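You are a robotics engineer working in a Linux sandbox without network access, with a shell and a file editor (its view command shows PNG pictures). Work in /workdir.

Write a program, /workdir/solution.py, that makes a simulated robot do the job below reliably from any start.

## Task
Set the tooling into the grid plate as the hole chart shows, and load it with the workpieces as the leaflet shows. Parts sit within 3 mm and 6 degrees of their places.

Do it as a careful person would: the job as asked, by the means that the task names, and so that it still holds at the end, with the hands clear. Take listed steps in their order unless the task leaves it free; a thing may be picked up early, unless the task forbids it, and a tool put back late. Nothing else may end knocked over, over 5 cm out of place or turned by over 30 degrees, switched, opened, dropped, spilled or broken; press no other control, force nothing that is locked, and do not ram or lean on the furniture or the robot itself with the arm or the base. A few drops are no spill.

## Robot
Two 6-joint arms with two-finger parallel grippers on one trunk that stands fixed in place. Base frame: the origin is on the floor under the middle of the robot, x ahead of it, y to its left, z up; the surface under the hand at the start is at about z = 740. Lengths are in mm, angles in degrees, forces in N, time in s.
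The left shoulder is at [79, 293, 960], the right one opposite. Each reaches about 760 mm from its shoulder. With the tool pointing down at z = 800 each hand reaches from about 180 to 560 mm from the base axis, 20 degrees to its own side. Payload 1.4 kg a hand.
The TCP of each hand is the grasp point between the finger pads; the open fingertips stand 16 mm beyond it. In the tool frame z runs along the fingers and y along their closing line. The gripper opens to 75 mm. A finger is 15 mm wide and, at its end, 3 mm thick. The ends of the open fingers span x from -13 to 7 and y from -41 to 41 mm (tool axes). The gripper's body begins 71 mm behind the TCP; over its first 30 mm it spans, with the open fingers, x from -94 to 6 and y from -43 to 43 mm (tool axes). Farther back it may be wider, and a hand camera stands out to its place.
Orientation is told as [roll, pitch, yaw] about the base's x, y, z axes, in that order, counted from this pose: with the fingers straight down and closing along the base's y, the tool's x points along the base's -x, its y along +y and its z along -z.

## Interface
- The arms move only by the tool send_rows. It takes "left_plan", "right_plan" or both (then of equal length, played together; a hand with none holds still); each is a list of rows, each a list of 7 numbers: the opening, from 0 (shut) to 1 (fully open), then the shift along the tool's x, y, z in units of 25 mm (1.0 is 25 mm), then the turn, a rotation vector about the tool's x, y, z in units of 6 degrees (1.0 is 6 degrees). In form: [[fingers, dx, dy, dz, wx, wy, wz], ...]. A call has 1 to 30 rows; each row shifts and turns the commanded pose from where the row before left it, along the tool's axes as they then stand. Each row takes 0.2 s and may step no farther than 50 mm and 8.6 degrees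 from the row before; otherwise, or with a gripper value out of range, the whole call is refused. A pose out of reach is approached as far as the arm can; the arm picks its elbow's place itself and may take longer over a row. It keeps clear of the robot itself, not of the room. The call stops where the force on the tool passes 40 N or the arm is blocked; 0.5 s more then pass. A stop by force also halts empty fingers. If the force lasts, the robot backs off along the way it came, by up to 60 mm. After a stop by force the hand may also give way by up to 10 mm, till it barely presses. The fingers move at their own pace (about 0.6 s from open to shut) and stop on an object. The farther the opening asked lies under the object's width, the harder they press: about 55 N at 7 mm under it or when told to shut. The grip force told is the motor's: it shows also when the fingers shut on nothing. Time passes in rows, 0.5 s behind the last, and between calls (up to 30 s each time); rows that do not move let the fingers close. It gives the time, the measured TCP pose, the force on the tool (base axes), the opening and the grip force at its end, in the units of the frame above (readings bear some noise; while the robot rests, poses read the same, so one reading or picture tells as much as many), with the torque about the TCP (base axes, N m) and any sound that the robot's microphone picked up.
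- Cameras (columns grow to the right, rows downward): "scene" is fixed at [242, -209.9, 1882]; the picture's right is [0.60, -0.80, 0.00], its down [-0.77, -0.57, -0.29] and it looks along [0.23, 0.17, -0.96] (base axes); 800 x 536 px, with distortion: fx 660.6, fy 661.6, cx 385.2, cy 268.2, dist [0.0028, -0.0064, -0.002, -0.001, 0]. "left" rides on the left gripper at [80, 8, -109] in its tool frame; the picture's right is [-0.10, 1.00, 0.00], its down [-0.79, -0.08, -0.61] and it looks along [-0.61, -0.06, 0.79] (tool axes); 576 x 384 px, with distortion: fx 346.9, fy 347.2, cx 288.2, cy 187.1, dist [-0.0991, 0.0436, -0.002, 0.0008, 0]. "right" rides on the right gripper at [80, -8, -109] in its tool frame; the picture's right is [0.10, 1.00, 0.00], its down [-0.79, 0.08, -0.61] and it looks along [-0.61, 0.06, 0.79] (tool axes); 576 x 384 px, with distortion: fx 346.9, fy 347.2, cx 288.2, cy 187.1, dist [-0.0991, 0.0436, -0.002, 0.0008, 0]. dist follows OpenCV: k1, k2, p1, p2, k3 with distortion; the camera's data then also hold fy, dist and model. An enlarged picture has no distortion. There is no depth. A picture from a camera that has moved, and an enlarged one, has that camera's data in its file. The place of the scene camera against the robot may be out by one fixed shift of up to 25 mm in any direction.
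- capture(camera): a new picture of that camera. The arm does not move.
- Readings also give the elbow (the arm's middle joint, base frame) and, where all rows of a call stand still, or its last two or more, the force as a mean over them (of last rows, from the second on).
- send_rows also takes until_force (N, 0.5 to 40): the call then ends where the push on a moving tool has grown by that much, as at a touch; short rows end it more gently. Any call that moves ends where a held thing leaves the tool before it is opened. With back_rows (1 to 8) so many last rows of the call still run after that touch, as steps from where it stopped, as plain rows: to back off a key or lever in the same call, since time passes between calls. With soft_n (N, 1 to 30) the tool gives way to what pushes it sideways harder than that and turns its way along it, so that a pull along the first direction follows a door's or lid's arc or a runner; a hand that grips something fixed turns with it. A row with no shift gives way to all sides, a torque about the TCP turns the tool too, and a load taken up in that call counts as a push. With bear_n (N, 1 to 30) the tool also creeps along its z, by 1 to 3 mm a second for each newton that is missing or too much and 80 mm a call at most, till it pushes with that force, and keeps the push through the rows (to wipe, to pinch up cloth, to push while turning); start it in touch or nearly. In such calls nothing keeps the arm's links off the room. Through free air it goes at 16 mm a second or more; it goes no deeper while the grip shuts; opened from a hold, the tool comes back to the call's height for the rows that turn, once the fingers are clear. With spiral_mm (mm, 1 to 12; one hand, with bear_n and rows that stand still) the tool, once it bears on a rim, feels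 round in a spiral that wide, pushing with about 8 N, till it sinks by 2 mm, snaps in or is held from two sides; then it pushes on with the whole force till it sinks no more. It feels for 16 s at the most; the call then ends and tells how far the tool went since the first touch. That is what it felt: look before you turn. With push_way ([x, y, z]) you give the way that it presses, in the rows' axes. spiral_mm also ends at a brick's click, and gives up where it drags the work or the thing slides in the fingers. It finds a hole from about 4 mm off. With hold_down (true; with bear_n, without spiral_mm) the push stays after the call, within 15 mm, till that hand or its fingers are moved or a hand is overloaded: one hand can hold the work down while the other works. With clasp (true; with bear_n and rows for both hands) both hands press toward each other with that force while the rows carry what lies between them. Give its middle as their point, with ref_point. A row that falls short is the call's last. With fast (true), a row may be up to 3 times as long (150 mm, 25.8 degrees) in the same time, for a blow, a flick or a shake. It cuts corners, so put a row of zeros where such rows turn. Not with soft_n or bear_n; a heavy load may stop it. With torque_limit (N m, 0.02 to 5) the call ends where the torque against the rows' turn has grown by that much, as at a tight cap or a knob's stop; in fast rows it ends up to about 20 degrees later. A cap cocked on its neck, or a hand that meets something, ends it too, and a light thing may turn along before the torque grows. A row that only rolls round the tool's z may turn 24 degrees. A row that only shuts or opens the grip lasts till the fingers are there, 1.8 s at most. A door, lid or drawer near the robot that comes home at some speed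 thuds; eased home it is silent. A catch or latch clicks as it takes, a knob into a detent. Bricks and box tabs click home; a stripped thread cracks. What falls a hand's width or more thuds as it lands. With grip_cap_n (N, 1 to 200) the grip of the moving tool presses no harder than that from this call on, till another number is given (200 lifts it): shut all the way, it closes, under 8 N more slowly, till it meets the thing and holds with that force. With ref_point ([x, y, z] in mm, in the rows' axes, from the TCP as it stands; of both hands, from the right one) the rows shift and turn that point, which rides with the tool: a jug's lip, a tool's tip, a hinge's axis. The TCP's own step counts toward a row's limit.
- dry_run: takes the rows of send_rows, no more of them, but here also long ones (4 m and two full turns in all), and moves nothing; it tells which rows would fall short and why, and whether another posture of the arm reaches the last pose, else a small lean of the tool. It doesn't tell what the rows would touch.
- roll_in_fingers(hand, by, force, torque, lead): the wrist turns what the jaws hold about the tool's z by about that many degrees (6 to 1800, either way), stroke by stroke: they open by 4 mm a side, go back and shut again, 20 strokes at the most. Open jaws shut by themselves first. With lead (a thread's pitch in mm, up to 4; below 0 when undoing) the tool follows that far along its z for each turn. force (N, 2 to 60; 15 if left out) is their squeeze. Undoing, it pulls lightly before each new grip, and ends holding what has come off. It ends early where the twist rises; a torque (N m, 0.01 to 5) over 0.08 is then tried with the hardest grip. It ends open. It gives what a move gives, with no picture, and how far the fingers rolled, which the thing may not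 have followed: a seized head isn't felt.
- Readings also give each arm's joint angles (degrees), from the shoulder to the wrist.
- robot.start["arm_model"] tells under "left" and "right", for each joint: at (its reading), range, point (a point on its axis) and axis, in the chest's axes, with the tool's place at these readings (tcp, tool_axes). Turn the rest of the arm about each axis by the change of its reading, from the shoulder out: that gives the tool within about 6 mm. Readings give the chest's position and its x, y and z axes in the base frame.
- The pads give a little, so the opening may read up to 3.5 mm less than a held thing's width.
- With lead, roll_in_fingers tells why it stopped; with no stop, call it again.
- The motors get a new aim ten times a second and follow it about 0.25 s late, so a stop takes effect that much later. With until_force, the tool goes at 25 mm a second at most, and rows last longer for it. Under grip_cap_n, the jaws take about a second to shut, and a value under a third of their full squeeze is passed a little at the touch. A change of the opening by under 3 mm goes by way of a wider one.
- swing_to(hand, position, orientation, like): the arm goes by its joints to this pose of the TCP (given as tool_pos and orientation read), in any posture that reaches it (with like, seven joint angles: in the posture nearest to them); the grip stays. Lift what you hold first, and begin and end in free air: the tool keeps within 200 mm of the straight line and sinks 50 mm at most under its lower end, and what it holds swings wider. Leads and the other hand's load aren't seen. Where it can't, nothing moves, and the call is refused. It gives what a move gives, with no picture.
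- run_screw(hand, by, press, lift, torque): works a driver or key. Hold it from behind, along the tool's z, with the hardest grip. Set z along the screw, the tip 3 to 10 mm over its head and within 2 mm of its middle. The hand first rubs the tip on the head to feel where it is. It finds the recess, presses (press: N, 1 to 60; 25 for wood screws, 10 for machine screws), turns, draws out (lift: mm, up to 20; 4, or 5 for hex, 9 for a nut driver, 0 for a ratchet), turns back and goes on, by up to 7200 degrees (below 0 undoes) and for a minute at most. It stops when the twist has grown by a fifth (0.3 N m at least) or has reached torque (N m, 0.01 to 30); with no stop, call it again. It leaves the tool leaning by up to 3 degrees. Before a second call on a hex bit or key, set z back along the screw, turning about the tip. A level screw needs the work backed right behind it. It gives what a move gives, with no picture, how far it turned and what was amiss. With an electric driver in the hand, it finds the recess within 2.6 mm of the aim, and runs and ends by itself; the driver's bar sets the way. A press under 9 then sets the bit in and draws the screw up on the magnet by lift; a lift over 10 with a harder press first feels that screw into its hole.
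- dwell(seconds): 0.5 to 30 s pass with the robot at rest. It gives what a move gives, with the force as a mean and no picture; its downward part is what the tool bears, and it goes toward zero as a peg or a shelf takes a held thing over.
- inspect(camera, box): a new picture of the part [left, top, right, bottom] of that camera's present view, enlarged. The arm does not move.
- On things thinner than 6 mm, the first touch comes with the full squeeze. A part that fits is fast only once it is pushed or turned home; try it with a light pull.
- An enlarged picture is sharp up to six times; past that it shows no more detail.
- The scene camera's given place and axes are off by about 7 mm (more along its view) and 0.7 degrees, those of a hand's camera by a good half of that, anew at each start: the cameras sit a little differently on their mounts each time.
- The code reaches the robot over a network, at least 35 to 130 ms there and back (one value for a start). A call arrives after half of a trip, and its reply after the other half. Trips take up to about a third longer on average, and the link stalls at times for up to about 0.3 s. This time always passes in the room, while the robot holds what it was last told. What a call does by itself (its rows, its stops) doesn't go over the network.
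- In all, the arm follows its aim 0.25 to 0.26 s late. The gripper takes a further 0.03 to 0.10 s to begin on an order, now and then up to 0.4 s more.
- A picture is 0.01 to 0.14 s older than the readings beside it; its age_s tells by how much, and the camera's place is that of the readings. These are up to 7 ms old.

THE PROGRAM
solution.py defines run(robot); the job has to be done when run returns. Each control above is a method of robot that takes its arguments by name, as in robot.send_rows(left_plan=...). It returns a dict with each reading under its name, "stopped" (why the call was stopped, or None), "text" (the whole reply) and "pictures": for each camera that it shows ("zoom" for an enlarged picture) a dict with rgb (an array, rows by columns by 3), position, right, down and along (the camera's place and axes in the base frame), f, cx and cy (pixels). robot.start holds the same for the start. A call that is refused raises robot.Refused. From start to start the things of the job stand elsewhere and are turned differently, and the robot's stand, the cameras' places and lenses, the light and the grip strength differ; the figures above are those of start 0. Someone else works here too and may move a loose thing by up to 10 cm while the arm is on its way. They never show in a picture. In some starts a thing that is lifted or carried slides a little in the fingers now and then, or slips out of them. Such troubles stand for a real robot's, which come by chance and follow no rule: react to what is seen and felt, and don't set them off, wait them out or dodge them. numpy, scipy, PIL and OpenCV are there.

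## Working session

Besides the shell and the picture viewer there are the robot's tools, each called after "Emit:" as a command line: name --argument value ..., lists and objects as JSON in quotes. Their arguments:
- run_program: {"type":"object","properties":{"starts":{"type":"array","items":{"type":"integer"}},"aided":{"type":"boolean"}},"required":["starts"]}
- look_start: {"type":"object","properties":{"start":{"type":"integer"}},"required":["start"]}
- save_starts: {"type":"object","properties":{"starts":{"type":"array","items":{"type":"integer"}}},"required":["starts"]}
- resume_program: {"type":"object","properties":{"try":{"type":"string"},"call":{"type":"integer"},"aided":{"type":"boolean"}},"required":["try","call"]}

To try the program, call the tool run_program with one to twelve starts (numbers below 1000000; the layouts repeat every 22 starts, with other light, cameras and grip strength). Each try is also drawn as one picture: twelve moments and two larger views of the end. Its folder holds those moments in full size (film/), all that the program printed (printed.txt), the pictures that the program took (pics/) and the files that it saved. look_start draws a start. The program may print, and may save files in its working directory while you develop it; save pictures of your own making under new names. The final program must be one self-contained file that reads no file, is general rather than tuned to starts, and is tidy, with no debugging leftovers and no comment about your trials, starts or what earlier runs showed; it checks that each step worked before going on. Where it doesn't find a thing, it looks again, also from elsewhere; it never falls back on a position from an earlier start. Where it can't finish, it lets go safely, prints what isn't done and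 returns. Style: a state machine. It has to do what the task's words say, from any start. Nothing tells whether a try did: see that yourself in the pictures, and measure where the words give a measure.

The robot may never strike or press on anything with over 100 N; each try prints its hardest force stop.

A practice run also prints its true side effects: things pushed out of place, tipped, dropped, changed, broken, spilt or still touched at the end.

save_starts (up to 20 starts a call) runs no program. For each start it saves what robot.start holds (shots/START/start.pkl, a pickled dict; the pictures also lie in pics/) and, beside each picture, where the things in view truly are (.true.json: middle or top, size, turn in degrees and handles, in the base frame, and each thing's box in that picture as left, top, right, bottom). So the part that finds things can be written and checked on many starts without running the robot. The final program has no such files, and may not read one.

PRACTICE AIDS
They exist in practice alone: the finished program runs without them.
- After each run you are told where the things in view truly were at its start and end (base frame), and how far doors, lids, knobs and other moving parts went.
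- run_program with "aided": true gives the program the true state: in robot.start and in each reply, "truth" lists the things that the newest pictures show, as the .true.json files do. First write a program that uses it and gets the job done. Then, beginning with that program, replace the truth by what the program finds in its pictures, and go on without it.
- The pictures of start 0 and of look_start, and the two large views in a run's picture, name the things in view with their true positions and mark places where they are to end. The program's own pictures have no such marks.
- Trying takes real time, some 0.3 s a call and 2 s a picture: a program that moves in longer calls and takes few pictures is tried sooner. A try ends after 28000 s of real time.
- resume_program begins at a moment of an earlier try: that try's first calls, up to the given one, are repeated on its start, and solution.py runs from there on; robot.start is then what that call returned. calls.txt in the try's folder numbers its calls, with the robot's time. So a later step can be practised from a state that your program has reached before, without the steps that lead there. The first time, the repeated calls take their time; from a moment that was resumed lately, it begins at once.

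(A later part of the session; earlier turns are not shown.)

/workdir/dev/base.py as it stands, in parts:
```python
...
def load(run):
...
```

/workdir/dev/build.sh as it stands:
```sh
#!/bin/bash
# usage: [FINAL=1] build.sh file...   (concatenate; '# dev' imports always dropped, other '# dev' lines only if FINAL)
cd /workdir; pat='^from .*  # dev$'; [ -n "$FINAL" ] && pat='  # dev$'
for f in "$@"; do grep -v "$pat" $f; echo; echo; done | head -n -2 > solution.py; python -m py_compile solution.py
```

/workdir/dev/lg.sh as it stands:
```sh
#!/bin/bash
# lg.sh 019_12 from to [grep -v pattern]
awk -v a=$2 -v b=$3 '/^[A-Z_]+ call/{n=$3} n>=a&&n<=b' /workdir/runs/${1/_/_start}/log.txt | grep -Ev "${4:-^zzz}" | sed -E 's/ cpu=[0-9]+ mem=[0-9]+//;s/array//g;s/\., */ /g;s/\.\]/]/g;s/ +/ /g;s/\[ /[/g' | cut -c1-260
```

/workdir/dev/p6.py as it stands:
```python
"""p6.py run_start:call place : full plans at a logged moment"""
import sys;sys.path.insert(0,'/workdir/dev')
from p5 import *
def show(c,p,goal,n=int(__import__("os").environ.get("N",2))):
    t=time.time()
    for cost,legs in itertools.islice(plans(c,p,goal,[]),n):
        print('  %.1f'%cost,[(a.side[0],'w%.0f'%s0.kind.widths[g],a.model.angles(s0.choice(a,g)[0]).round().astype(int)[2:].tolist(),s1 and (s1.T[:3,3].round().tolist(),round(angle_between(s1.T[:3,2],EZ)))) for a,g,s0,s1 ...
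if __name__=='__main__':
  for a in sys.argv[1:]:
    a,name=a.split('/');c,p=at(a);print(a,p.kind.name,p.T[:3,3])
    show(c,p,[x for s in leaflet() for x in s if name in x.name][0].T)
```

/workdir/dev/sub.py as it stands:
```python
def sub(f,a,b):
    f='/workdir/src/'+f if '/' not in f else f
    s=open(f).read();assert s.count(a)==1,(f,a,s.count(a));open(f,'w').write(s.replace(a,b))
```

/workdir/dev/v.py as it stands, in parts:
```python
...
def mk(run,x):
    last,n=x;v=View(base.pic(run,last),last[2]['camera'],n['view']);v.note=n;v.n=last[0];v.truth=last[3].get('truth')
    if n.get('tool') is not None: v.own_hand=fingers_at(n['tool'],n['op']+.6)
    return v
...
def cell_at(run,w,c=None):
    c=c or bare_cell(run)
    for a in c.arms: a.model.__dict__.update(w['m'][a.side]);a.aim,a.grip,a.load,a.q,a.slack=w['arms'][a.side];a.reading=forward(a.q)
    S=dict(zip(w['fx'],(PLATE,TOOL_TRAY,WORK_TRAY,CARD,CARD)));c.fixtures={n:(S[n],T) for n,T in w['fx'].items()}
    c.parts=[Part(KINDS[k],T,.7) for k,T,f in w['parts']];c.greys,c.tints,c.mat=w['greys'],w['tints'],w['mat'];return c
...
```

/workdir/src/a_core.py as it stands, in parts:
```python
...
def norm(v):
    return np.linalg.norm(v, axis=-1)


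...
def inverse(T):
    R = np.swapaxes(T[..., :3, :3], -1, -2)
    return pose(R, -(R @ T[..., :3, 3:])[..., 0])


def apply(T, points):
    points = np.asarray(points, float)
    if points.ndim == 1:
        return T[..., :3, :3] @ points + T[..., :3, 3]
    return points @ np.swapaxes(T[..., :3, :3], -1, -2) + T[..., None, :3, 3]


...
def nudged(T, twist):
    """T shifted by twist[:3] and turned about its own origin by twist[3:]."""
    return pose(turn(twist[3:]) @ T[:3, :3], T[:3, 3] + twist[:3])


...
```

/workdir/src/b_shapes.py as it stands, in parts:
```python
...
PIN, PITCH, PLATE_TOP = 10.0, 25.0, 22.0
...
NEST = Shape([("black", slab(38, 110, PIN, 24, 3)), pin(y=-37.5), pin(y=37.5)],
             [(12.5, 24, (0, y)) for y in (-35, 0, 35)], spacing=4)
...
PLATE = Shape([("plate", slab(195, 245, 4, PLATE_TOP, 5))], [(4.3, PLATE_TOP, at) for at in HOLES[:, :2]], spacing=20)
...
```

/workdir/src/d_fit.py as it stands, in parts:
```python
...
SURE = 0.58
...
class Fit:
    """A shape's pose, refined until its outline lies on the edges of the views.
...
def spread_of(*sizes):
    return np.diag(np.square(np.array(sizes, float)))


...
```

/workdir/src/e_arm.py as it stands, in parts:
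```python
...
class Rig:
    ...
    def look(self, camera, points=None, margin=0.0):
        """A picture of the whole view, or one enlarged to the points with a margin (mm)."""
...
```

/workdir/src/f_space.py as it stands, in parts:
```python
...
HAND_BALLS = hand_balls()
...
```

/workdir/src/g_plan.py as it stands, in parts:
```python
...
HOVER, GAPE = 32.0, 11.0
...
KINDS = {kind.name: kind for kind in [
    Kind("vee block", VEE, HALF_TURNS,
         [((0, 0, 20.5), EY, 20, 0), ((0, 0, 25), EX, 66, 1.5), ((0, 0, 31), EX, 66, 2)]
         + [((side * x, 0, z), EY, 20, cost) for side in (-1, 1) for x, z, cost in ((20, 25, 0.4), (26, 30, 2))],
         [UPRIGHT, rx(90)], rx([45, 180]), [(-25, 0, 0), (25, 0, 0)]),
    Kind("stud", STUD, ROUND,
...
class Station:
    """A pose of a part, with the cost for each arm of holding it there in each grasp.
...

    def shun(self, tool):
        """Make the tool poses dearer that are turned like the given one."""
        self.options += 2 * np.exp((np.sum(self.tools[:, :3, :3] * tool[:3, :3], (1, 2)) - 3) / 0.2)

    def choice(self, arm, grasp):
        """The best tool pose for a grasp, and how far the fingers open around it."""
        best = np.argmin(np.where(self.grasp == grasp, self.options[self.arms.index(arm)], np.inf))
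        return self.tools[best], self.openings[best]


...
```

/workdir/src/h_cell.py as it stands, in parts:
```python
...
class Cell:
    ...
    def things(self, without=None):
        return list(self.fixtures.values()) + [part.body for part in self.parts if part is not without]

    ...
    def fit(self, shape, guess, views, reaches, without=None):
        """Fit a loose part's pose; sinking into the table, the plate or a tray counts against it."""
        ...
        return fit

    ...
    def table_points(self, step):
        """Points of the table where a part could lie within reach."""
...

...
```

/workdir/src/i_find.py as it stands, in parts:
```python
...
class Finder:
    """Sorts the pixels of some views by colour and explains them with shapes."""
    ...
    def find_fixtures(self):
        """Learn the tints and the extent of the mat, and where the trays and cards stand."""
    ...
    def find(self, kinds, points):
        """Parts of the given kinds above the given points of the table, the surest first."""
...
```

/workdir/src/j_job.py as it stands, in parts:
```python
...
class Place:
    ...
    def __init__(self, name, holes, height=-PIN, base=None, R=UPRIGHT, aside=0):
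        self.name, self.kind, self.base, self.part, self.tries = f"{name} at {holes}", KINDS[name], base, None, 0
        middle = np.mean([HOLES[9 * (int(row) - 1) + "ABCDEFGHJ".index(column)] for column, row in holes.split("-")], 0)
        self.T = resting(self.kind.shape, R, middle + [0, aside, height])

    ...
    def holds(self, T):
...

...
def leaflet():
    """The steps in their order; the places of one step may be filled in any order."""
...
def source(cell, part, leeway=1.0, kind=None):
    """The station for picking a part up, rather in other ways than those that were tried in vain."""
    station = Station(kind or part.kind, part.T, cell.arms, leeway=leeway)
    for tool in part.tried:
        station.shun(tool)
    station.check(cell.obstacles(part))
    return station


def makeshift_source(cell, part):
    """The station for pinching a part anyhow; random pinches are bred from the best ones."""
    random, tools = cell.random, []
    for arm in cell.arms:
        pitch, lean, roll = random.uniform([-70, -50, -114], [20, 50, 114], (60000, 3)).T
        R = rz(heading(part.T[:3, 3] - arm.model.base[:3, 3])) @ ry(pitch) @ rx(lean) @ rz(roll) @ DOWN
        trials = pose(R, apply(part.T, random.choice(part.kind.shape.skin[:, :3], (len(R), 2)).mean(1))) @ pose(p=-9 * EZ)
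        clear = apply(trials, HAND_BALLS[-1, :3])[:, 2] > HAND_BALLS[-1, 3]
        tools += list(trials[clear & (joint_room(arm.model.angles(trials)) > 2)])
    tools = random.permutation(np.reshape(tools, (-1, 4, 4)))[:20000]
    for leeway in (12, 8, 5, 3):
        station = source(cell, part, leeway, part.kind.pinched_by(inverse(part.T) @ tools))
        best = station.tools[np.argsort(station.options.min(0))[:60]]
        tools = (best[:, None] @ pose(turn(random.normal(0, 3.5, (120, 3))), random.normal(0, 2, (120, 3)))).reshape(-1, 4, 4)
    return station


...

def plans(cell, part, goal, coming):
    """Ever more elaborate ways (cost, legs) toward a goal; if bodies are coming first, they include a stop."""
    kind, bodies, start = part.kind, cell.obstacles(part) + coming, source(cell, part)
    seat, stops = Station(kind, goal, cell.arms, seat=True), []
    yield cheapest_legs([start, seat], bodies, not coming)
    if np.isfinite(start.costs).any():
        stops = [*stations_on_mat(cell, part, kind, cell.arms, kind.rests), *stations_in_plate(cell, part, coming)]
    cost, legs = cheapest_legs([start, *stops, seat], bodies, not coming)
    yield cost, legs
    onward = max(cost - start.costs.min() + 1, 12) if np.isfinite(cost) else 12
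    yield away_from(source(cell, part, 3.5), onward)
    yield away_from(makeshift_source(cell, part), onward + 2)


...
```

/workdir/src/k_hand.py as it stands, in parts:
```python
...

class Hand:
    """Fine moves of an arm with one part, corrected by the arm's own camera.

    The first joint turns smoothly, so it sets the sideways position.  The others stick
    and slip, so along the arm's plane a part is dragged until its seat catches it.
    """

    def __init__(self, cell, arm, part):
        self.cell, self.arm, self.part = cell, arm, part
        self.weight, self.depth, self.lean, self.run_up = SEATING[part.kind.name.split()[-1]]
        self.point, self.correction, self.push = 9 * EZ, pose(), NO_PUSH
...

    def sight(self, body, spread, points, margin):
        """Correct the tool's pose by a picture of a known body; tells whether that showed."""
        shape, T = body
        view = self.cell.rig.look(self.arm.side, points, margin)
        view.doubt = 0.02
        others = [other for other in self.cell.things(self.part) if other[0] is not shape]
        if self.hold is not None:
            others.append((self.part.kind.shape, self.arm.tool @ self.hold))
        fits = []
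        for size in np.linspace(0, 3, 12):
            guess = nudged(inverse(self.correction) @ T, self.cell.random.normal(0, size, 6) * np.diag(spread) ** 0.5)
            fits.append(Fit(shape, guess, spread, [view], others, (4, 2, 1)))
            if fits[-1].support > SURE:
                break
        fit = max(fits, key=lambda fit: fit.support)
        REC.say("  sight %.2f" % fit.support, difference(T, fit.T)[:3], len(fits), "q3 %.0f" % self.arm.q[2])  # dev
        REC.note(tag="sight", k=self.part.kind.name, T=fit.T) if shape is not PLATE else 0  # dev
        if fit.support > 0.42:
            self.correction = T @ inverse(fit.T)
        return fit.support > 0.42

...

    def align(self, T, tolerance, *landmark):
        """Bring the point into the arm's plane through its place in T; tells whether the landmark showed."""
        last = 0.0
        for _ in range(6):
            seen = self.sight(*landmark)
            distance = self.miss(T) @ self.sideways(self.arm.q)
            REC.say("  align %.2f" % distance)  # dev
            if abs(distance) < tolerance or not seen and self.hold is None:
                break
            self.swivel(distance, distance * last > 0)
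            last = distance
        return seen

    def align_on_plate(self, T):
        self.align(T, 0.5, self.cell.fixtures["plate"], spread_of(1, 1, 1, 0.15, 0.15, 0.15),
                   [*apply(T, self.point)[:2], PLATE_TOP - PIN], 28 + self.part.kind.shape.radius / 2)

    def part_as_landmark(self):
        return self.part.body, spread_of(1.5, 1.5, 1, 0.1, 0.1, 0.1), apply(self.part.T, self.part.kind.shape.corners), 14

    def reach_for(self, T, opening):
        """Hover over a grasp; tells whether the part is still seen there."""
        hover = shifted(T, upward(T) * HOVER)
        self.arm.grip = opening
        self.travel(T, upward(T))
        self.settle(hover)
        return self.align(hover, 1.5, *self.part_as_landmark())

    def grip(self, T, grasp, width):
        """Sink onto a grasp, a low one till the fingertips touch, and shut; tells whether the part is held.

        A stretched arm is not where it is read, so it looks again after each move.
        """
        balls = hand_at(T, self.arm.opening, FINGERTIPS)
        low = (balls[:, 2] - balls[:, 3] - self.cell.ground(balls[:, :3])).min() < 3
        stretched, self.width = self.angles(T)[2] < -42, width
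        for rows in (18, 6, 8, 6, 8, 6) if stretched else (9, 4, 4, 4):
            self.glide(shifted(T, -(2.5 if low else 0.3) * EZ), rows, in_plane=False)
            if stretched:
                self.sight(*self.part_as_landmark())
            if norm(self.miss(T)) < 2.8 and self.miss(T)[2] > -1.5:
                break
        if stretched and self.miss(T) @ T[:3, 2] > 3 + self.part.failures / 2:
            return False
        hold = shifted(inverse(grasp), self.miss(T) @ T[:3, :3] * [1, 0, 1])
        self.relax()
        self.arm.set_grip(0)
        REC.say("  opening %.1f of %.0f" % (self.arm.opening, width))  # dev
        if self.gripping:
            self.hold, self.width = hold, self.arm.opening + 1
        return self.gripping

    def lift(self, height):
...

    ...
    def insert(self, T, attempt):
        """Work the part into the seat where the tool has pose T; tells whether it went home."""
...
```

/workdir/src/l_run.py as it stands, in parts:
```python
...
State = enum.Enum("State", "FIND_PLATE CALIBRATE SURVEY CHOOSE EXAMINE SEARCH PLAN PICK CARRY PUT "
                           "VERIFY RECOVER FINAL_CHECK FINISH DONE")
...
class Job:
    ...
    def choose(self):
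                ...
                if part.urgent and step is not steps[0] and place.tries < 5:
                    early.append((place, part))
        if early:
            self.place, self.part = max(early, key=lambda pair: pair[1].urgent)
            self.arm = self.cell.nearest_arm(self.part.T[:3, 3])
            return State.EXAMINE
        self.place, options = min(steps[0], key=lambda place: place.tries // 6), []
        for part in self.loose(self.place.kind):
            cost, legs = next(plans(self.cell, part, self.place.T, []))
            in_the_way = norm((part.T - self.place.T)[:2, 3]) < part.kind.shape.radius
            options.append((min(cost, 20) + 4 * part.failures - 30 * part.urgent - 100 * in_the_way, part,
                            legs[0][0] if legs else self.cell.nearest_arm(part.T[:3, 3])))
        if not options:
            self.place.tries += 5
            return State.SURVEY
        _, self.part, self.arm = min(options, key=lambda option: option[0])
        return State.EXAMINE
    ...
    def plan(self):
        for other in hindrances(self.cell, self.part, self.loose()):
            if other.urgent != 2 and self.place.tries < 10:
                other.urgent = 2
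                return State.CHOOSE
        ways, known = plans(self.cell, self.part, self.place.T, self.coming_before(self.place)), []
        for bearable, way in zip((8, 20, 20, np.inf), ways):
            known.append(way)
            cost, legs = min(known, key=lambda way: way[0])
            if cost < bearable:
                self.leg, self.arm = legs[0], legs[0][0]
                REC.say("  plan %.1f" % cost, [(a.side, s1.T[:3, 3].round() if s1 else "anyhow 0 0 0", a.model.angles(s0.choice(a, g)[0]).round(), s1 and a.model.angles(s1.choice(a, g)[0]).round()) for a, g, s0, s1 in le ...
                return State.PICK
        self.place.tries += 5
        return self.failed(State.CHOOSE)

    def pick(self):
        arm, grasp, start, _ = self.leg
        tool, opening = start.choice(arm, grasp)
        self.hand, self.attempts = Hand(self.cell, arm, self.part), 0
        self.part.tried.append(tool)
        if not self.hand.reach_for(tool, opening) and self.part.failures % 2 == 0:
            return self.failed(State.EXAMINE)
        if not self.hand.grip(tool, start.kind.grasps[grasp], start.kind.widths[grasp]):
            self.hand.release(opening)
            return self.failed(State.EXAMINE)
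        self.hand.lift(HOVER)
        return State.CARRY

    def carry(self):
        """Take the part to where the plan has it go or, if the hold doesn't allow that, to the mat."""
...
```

```bash
cd /workdir && cat > /tmp/e.py <<'EOF'
import sys;sys.path.insert(0,'/workdir/dev')
from sub import sub
sub('src/g_plan.py','[:, 2] > HAND_BALLS[-1, 3]\n        tools, grasp','[:, 2] > HAND_BALLS[-1, 3] - leeway\n        tools, grasp')
sub('src/g_plan.py','''    def shun(self, tool):
        """Make the tool poses dearer that are turned like the given one."""
        self.options += 2 * np.exp((np.sum(self.tools[:, :3, :3] * tool[:3, :3], (1, 2)) - 3) / 0.2)
''','''    def shun(self, tools):
        """Make the tool poses dearer that are turned like any of the given ones."""
        for tool in tools:
            self.options += 2 * np.exp((np.sum(self.tools[:, :3, :3] * tool[:3, :3], (1, 2)) - 3) / 0.2)
''')
sub('src/j_job.py','''    for tool in part.tried:
        station.shun(tool)
''','''    station.shun(part.tried)
''')
sub('src/j_job.py','''        self.name, self.kind, self.base, self.part, self.tries = f"{name} at {holes}", KINDS[name], base, None, 0
''','''        self.name, self.kind, self.base = f"{name} at {holes}", KINDS[name], base
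        self.part, self.tries, self.tried = None, 0, []
''')
sub('src/j_job.py','''def plans(cell, part, goal, coming):
    """Ever more elaborate ways (cost, legs) toward a goal;''','''def plans(cell, part, place, coming):
    """Ever more elaborate ways (cost, legs) toward a place;''')
sub('src/j_job.py','''Station(kind, goal, cell.arms, seat=True), []
''','''Station(kind, place.T, cell.arms, seat=True), []
    seat.shun(place.tried)
''')
sub('src/l_run.py','plans(self.cell, part, self.place.T, [])','plans(self.cell, part, self.place, [])')
sub('src/l_run.py','plans(self.cell, self.part, self.place.T, self','plans(self.cell, self.part, self.place, self')
sub('src/l_run.py','arm, grasp, start, _ = self.leg','arm, grasp, start, end = self.leg')
sub('src/l_run.py','''        self.hand.lift(HOVER)
        return State.CARRY

    def carry''','''        if end and self.place.holds(end.T):
            self.place.tried.append(end.choice(arm, grasp)[0])
        self.hand.lift(HOVER)
        return State.CARRY

    def carry''')
sub('dev/p6.py','if name in x.name][0].T)','if name in x.name][0])')
sub('src/k_hand.py','''    def align_on_plate(self, T):
        self.align(T, 0.5, self.cell.fixtures["plate"], spread_of(1, 1, 1, 0.15, 0.15, 0.15),
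                   [*apply(T, self.point)[:2], PLATE_TOP - PIN], 28 + self.part.kind.shape.radius / 2)

    def part_as_landmark(self):
        return self.part.body, spread_of(1.5, 1.5, 1, 0.1, 0.1, 0.1), apply(self.part.T, self.part.kind.shape.corners), 14
''','''    def align_on_plate(self, T):
        """Align by the plate's holes or, where the nest hides them, by the nest."""
        spot = np.append(apply(T, self.point)[:2], PLATE_TOP - PIN)
        under = [(shape, place) for shape, place in self.cell.things(self.part)
                 if shape is PLATE or shape is NEST and (abs(apply(inverse(place), spot)) < shape.half)[:2].all()]
        self.align(T, 0.5, Landmark(under[-1], spread_of(1, 1, 1, 0.15, 0.15, 0.15), SURE,
                                    spot, 28 + self.part.kind.shape.radius / 2))

    @property
    def part_as_landmark(self):
        return Landmark(self.part.body, spread_of(1.5, 1.5, 1, 0.1, 0.1, 0.1), 0.42,
                        apply(self.part.T, self.part.kind.shape.corners), 14)
''')
sub('src/k_hand.py','''

class Hand:''','''
# A known body, how far off it may appear, the support that shows it, and what to enlarge with which margin.
Landmark = collections.namedtuple("Landmark", "body spread proof points margin")


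class Hand:''')
sub('src/k_hand.py','''    def sight(self, body, spread, points, margin):
        """Correct the tool's pose by a picture of a known body; tells whether that showed."""
        shape, T = body
        view = self.cell.rig.look(self.arm.side, points, margin)''','''    def sight(self, landmark):
        """Correct the tool's pose by a picture of a landmark; tells whether that showed."""
        shape, T = landmark.body
        view = self.cell.rig.look(self.arm.side, landmark.points, landmark.margin)''')
sub('src/k_hand.py','''            guess = nudged(inverse(self.correction) @ T, self.cell.random.normal(0, size, 6) * np.diag(spread) ** 0.5)
            fits.append(Fit(shape, guess, spread, [view], others, (4, 2, 1)))''','''            guess = nudged(inverse(self.correction) @ T, self.cell.random.normal(0, size, 6) @ landmark.spread ** 0.5)
            fits.append(Fit(shape, guess, landmark.spread, [view], others, (4, 2, 1)))''')
sub('src/k_hand.py','''if shape is not PLATE else 0  # dev
        if fit.support > 0.42:
            self.correction = T @ inverse(fit.T)
        return fit.support > 0.42''','''if shape is self.part.kind.shape else 0  # dev
        if fit.support > landmark.proof:
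            self.correction = T @ inverse(fit.T)
        return fit.support > landmark.proof''')
sub('src/k_hand.py','def align(self, T, tolerance, *landmark):','def align(self, T, tolerance, landmark):')
sub('src/k_hand.py','seen = self.sight(*landmark)','seen = self.sight(landmark)')
sub('src/k_hand.py','1.5, *self.part_as_landmark())','1.5, self.part_as_landmark)')
sub('src/k_hand.py','self.sight(*self.part_as_landmark())','self.sight(self.part_as_landmark)')
EOF
python /tmp/e.py; grep -n "plans(" dev/*.py | cut -c1-150; for a in "025_133 283 345" ; do dev/lg.sh $a 'glide\|settle\|align' | grep -v 'glide\|settle\|align' | cut -c1-200; done
```

```text
dev/p6.py:6:    for cost,legs in itertools.islice(plans(c,p,goal,[]),n):
CHOOSE call 283 t=416 stud at D3
EXAMINE call 283 t=416 stud at A2
 measure stud 0.74/0.32 [123.56 135.86 18.42] [0.55 0.07 1.25] tilt 0 2
PLAN call 287 t=423 stud at A2
 plan 2.2 [('right', ([-50 100 28]), ([28 69 -35 -86 0 -4]), ([34 37 29 -116 -2 -6]))] [2.22]
PICK call 287 t=423 stud at A2
 sight 0.00 [0. 0. 0] 12 q3 -36
EXAMINE call 293 t=443 stud at A2
 measure stud 0.75/0.33 [124.22 136.48 18.99] [0.65 0.62 2.48] tilt 0 2
PLAN call 297 t=449 stud at A2
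 plan 2.4 [('left', ([-50 100 28]), ([-25 71 -38 -82 -8 -9]), ([-40 43 16 -107 6 5]))] [2.4]
PICK call 297 t=449 stud at A2
 sight 0.70 [-1.08 -1.36 -0.56] 1 q3 -38
 opening 11.8 of 13
CARRY call 307 t=474 stud at A2
 hold 0.68 (first 0.67) [0.55 0.06 -0.46 -1.32 -0.09 -0.82] opening 11.8
 target [-50. 100. 28] True 0.5
PUT call 310 t=479 stud at A2
 hold 0.66 (first 0.56) [0.1 0. 0. -0.69 0.72 -0.61] opening 11.8
 approach cost -2.4 way 1, reverse -1.6
 sight 0.58 [-0.36 0.41 -0.35] 3 q3 27
 INSERT stud 0 rise -0.7 [-40. 43. 17. -109. 4. 3] True
VERIFY call 320 t=496 stud at A2
 shown stud at A2 0.63 [-0.74 0.67 0.49 -0.03 -0.11 -0.76]
CHOOSE call 321 t=496 stud at A2
EXAMINE call 321 t=496 stud at D2
 measure stud 0.76/0.48 [137.99 278.8 6.93] [1.79 -0.56 -0.19] tilt 90 2
PLAN call 325 t=503 stud at D2
 plan 11.5 [('left', ([-260 230 7]), ([-16 65 -25 -85 10 8]), ([-34 19 72 -131 -25 -27])), ('left', ([-50 25 28]), ([-51 58 -9 -21 7 -17]), ([-44 50 14 -124 -2 -2]))] [inf 11.46]
PICK call 325 t=503 stud at D2
 sight 0.73 [-0.02 0.86 -0.72] 1 q3 -25
 opening 11.5 of 13
CARRY call 334 t=548 stud at D2
 hold 0.82 (first 0.81) [0.56 0.14 -0.53 -1.43 0.72 1.15] opening 11.5
 target [-260. 230. 7] False 2.0
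PUT call 337 t=554 stud at D2
 hold 0.78 (first 0.76) [0.1 -0.02 -0.18 0.54 -0.08 -0.21] opening 11.5
EXAMINE call 344 t=565 stud at D2
 measure stud 0.66/0.38 [-259.04 230.32 6.51] [0.96 0.32 -0.03] tilt 90 2
```

```bash
cd /workdir && for a in "025_135 248 290" "025_135 708 760" "025_132 727 760"; do echo == $a; dev/lg.sh $a | grep -v 'glide\|settle\|align' | cut -c1-220 | head -24; done
```

```text
== 025_135 248 290
CHOOSE call 248 t=292 
EXAMINE call 248 t=292 vee block at A5-A7
 measure vee block 0.80/0.43 [-182.93 404.82 16.98] [0.5 -1.43 -0.64] tilt 0 2
PLAN call 252 t=308 vee block at A5-A7
 plan 6.6 [('left', ([50 100 30]), ([13 31 44 -87 -59 -75]), ([-42 73 -40 -84 35 24]))] [6.58]
PICK call 252 t=308 vee block at A5-A7
 sight 0.80 [-0.03 -0.42 0.18] 1 q3 43
 opening 19.7 of 20
RECOVER call 260 t=323 vee block at A5-A7
SEARCH call 265 t=329 vee block at A5-A7
 found vee block [-178. 404. 17] 0.81
== 025_135 708 760
CHOOSE call 708 t=1150 nameplate at A2-D3
EXAMINE call 708 t=1150 black ring at J6
 measure black ring 0.78/0.78 [74.74 -426.91 4.87] [-1.86 0.34 2.65] tilt 0 2
PLAN call 712 t=1158 black ring at J6
 plan 3.3 [('right', ([50 -100 41]), ([-26 71 -36 -86 -7 2]), ([4 47 6 -102 -4 3]))] [3.34]
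PICK call 712 t=1158 black ring at J6
 sight 0.77 [-2.15 -2.68 -0.32] 1 q3 -36
 opening 34.8 of 36
RECOVER call 720 t=1173 black ring at J6
SEARCH call 725 t=1179 black ring at J6
 found black ring [80. -426. 4] 0.83
CHOOSE call 749 t=1199 black ring at J6
EXAMINE call 749 t=1199 black ring at J6
 measure black ring 0.78/0.78 [80.18 -426.07 5.6 ] [0.09 0.33 1.19] tilt 1 2
PLAN call 753 t=1206 black ring at J6
 plan 3.5 [('right', ([50 -100 41]), ([-27 73 -38 -85 2 10]), ([4 47 6 -102 -4 3]))] [3.52]
PICK call 753 t=1206 black ring at J6
 sight 0.72 [1.36 1.94 0.44] 1 q3 -38
 opening 34.2 of 36
== 025_132 727 760
CHOOSE call 727 t=1201 blue knob at F2-J2
EXAMINE call 727 t=1201 orange knob at F2-J2
 measure orange knob 0.39/0.46 [-118.7 54.28 1.08] [11.41 -9.81 -8.03] tilt 178 2
SEARCH call 731 t=1208 orange knob at F2-J2
 found orange knob [-118. 54. 10] 0.78
CHOOSE call 753 t=1233 orange knob at F2-J2
EXAMINE call 753 t=1233 orange knob at F2-J2
 measure orange knob 0.76/0.64 [-117.66 54.45 9.78] [0.04 0.17 0.26] tilt 0 2
PLAN call 758 t=1248 orange knob at F2-J2
 plan 0.9 [('right', ([-50 -98 39]), ([32 47 -2 -51 -3 -30]), ([13 45 -5 -45 4 45]))] [0.92]
PICK call 758 t=1248 orange knob at F2-J2
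 sight 0.73 [0.79 -0.56 0.11] 1 q3 -4
 opening 22.6 of 24
```

```bash
cd /workdir && grep -h "^SURVEY" runs/025_start133/log.txt runs/025_start135/log.txt; cat dev/se.py
```

```text
SURVEY call 52 t=95 cpu=6 mem=118 
SURVEY call 53 t=97 cpu=6 mem=119 
SURVEY call 150 t=186 cpu=25 mem=219 
"""se.py run_start:call : replay the search/survey that begins at that call"""
import sys;sys.path.insert(0,'/workdir/dev')
from v import *
np.set_printoptions(precision=1,suppress=True,linewidth=200)
ims=[]
for a in sys.argv[1:]:
    r,n=a.split(':');n=int(n);run='runs/'+r.replace('_','_start');L=base.load(run)
    i=[k for k,e in enumerate(L) if e[1]=='note' and e[2].get('state') in('SEARCH','SURVEY') and e[0]==n][-1];w=L[i][2];c=cell_at(run,w);V=[]
    for e in L[i+1:]:
        if e[1]=='inspect':
            last=e
            if e[2]['box'][1]!=0 or e[2]['box'][3]!=200: break
        if e[1]=='note' and 'view' in e[2]: V.append(mk(run,(last,e[2])))
    pts=c.table_points(4)
    if w['state']=='SEARCH':
        p=c.parts.pop(w['part']);pts=pts[norm(pts[:,:2]-p.T[:2,3])<115+p.kind.shape.radius]
    want=collections.Counter(p.kind for s in leaflet() for p in s);miss=list((want-collections.Counter(p.kind for p in c.parts)).elements())
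    F=Finder(c,V)
    if not c.tints: F.find_fixtures()
    print(a,len(V),[(p.kind.name,p.T[:3,3].round().tolist(),"%.2f"%p.support) for p in F.find(miss,pts)])
    for pt,k,s,kind,fit,res in F.trace[:6]:
        print('   ',pt,k,'%.0f'%s,fit.T[:3,3],'%.2f tilt %.0f'%(fit.support,angle_between(fit.T[:3,2],EZ)))
    for pt,k,s,kind,fit,res in sorted(F.trace,key=lambda t:-t[4].support)[:1]:
        for e in (fit.edges*4)[:4]:
            v=e.view;ims.append(crop(v,kind.shape,fit.T,150,1.8));F.label(v);u=copy.copy(v);u.rgb=cv2.resize(LUT[F.labels[v]],None,fx=2,fy=2,interpolation=0);ims.append(crop(u,kind.shape,fit.T,150,1.8,False))
mont(ims,8)
```

```bash
cd /workdir && cat > dev/sv.py <<'EOF'
"""sv.py runs... : replay first survey, compare with the logged finds"""
import sys;sys.path.insert(0,'/workdir/dev')
from v import *
for r in sys.argv[1:]:
    run='runs/'+r.replace('_','_start');L=base.load(run);t=time.time()
    i=[k for k,e in enumerate(L) if e[1]=='note' and e[2].get('state')=='SURVEY'][0];w=L[i][2];c=cell_at(run,w);V=[]
    for e in L[i+1:]:
        if e[1]=='inspect':
            last=e
            if e[2]['box'][1]!=0 or e[2]['box'][3]!=200: break
        if e[1]=='note' and 'view' in e[2]: V.append(mk(run,(last,e[2])))
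    ref=[e[2] for e in L if e[1]=='note' and e[2].get('state')=='CHOOSE'][0]['parts']
    F=Finder(c,V);F.find_fixtures();P=F.find([p.kind for s in leaflet() for p in s],c.table_points(4))
    print(r,len(ref),len(P),'missed',[(k,T[:3,3].round()) for k,T,f in ref if not any(p.kind.name==k and norm(p.T[:3,3]-T[:3,3])<8 for p in P)],
      'extra',[(p.kind.name,p.T[:3,3].round(),round(p.support,2)) for p in P if not any(p.kind.name==k and norm(p.T[:3,3]-T[:3,3])<8 for k,T,f in ref)],'%.0fs'%(time.time()-t),flush=True)
EOF
(python dev/sv.py 025_118 025_132 025_133 025_135 025_138 024_119 024_124 024_125 024_126 > /tmp/a.txt 2>&1 &  python dev/sv.py 025_139 025_140 025_141 025_142 024_127 024_129 024_130 024_131 > /tmp/b.txt 2>&1; wait); cat /tmp/a.txt /tmp/b.txt
```

```text
025_118 16 17 missed [] extra [('stud', array([207.,  56.,  17.]), np.float64(0.37))] 22s
025_132 16 16 missed [] extra [] 22s
025_133 16 17 missed [] extra [('stud', array([205.,  -5.,   7.]), np.float64(0.31))] 23s
025_135 16 17 missed [] extra [('stud', array([215., -56.,  16.]), np.float64(0.45))] 34s
025_138 16 17 missed [] extra [('stud', array([200., -78.,  23.]), np.float64(0.3))] 20s
024_119 16 16 missed [] extra [] 21s
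024_124 16 16 missed [] extra [] 17s
024_125 16 16 missed [] extra [] 19s
024_126 16 16 missed [('stud', array([174., 295.,  13.]))] extra [('stud', array([168., 294.,  19.]), np.float64(0.71))] 12s
025_139 16 17 missed [] extra [('stud', array([209., -67.,  15.]), np.float64(0.36))] 24s
025_140 16 16 missed [] extra [] 24s
025_141 16 16 missed [] extra [] 16s
025_142 16 16 missed [] extra [] 16s
024_127 16 17 missed [] extra [('mandrel', array([186., -14.,  13.]), np.float64(0.44))] 20s
024_129 16 16 missed [] extra [] 22s
024_130 16 18 missed [] extra [('shaft', array([-382., -557.,   14.]), np.float64(0.35)), ('shaft', array([-382., -525.,   14.]), np.float64(0.34))] 27s
024_131 16 16 missed [] extra [] 27s
```

```bash
cd /workdir && grep -h "stud" runs/024_start126/log.txt | grep "found\|measure" | head -12; dev/build.sh src/*.py dev/rec.py; mkdir -p bak/src026 && cp src/*.py bak/src026/; python -c "import solution"
```

```text
  found stud [144. 128.  17.] 0.72
  found stud [-138.  206.   17.] 0.71
  found stud [125. 249.  19.] 0.71
  found stud [182. 298.  19.] 0.46
  measure stud 0.31/0.33 [180.18 295.03  23.27] [-1.38 -3.41  4.16] tilt 111 2
  found stud [174. 295.  13.] 0.71
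  measure stud 0.77/0.33 [-138.34  205.82   16.99] [ 0.06 -0.21  0.35] tilt 0 2
  measure stud 0.79/0.41 [126.65 249.73  18.35] [ 1.26  0.82 -0.59] tilt 0 2
  measure stud 0.78/0.48 [142.84 127.74  17.62] [-1.07 -0.64  0.84] tilt 0 2
  measure stud 0.73/0.30 [168.55 293.88  18.35] [-5.69 -1.55  5.06] tilt 0 2
```

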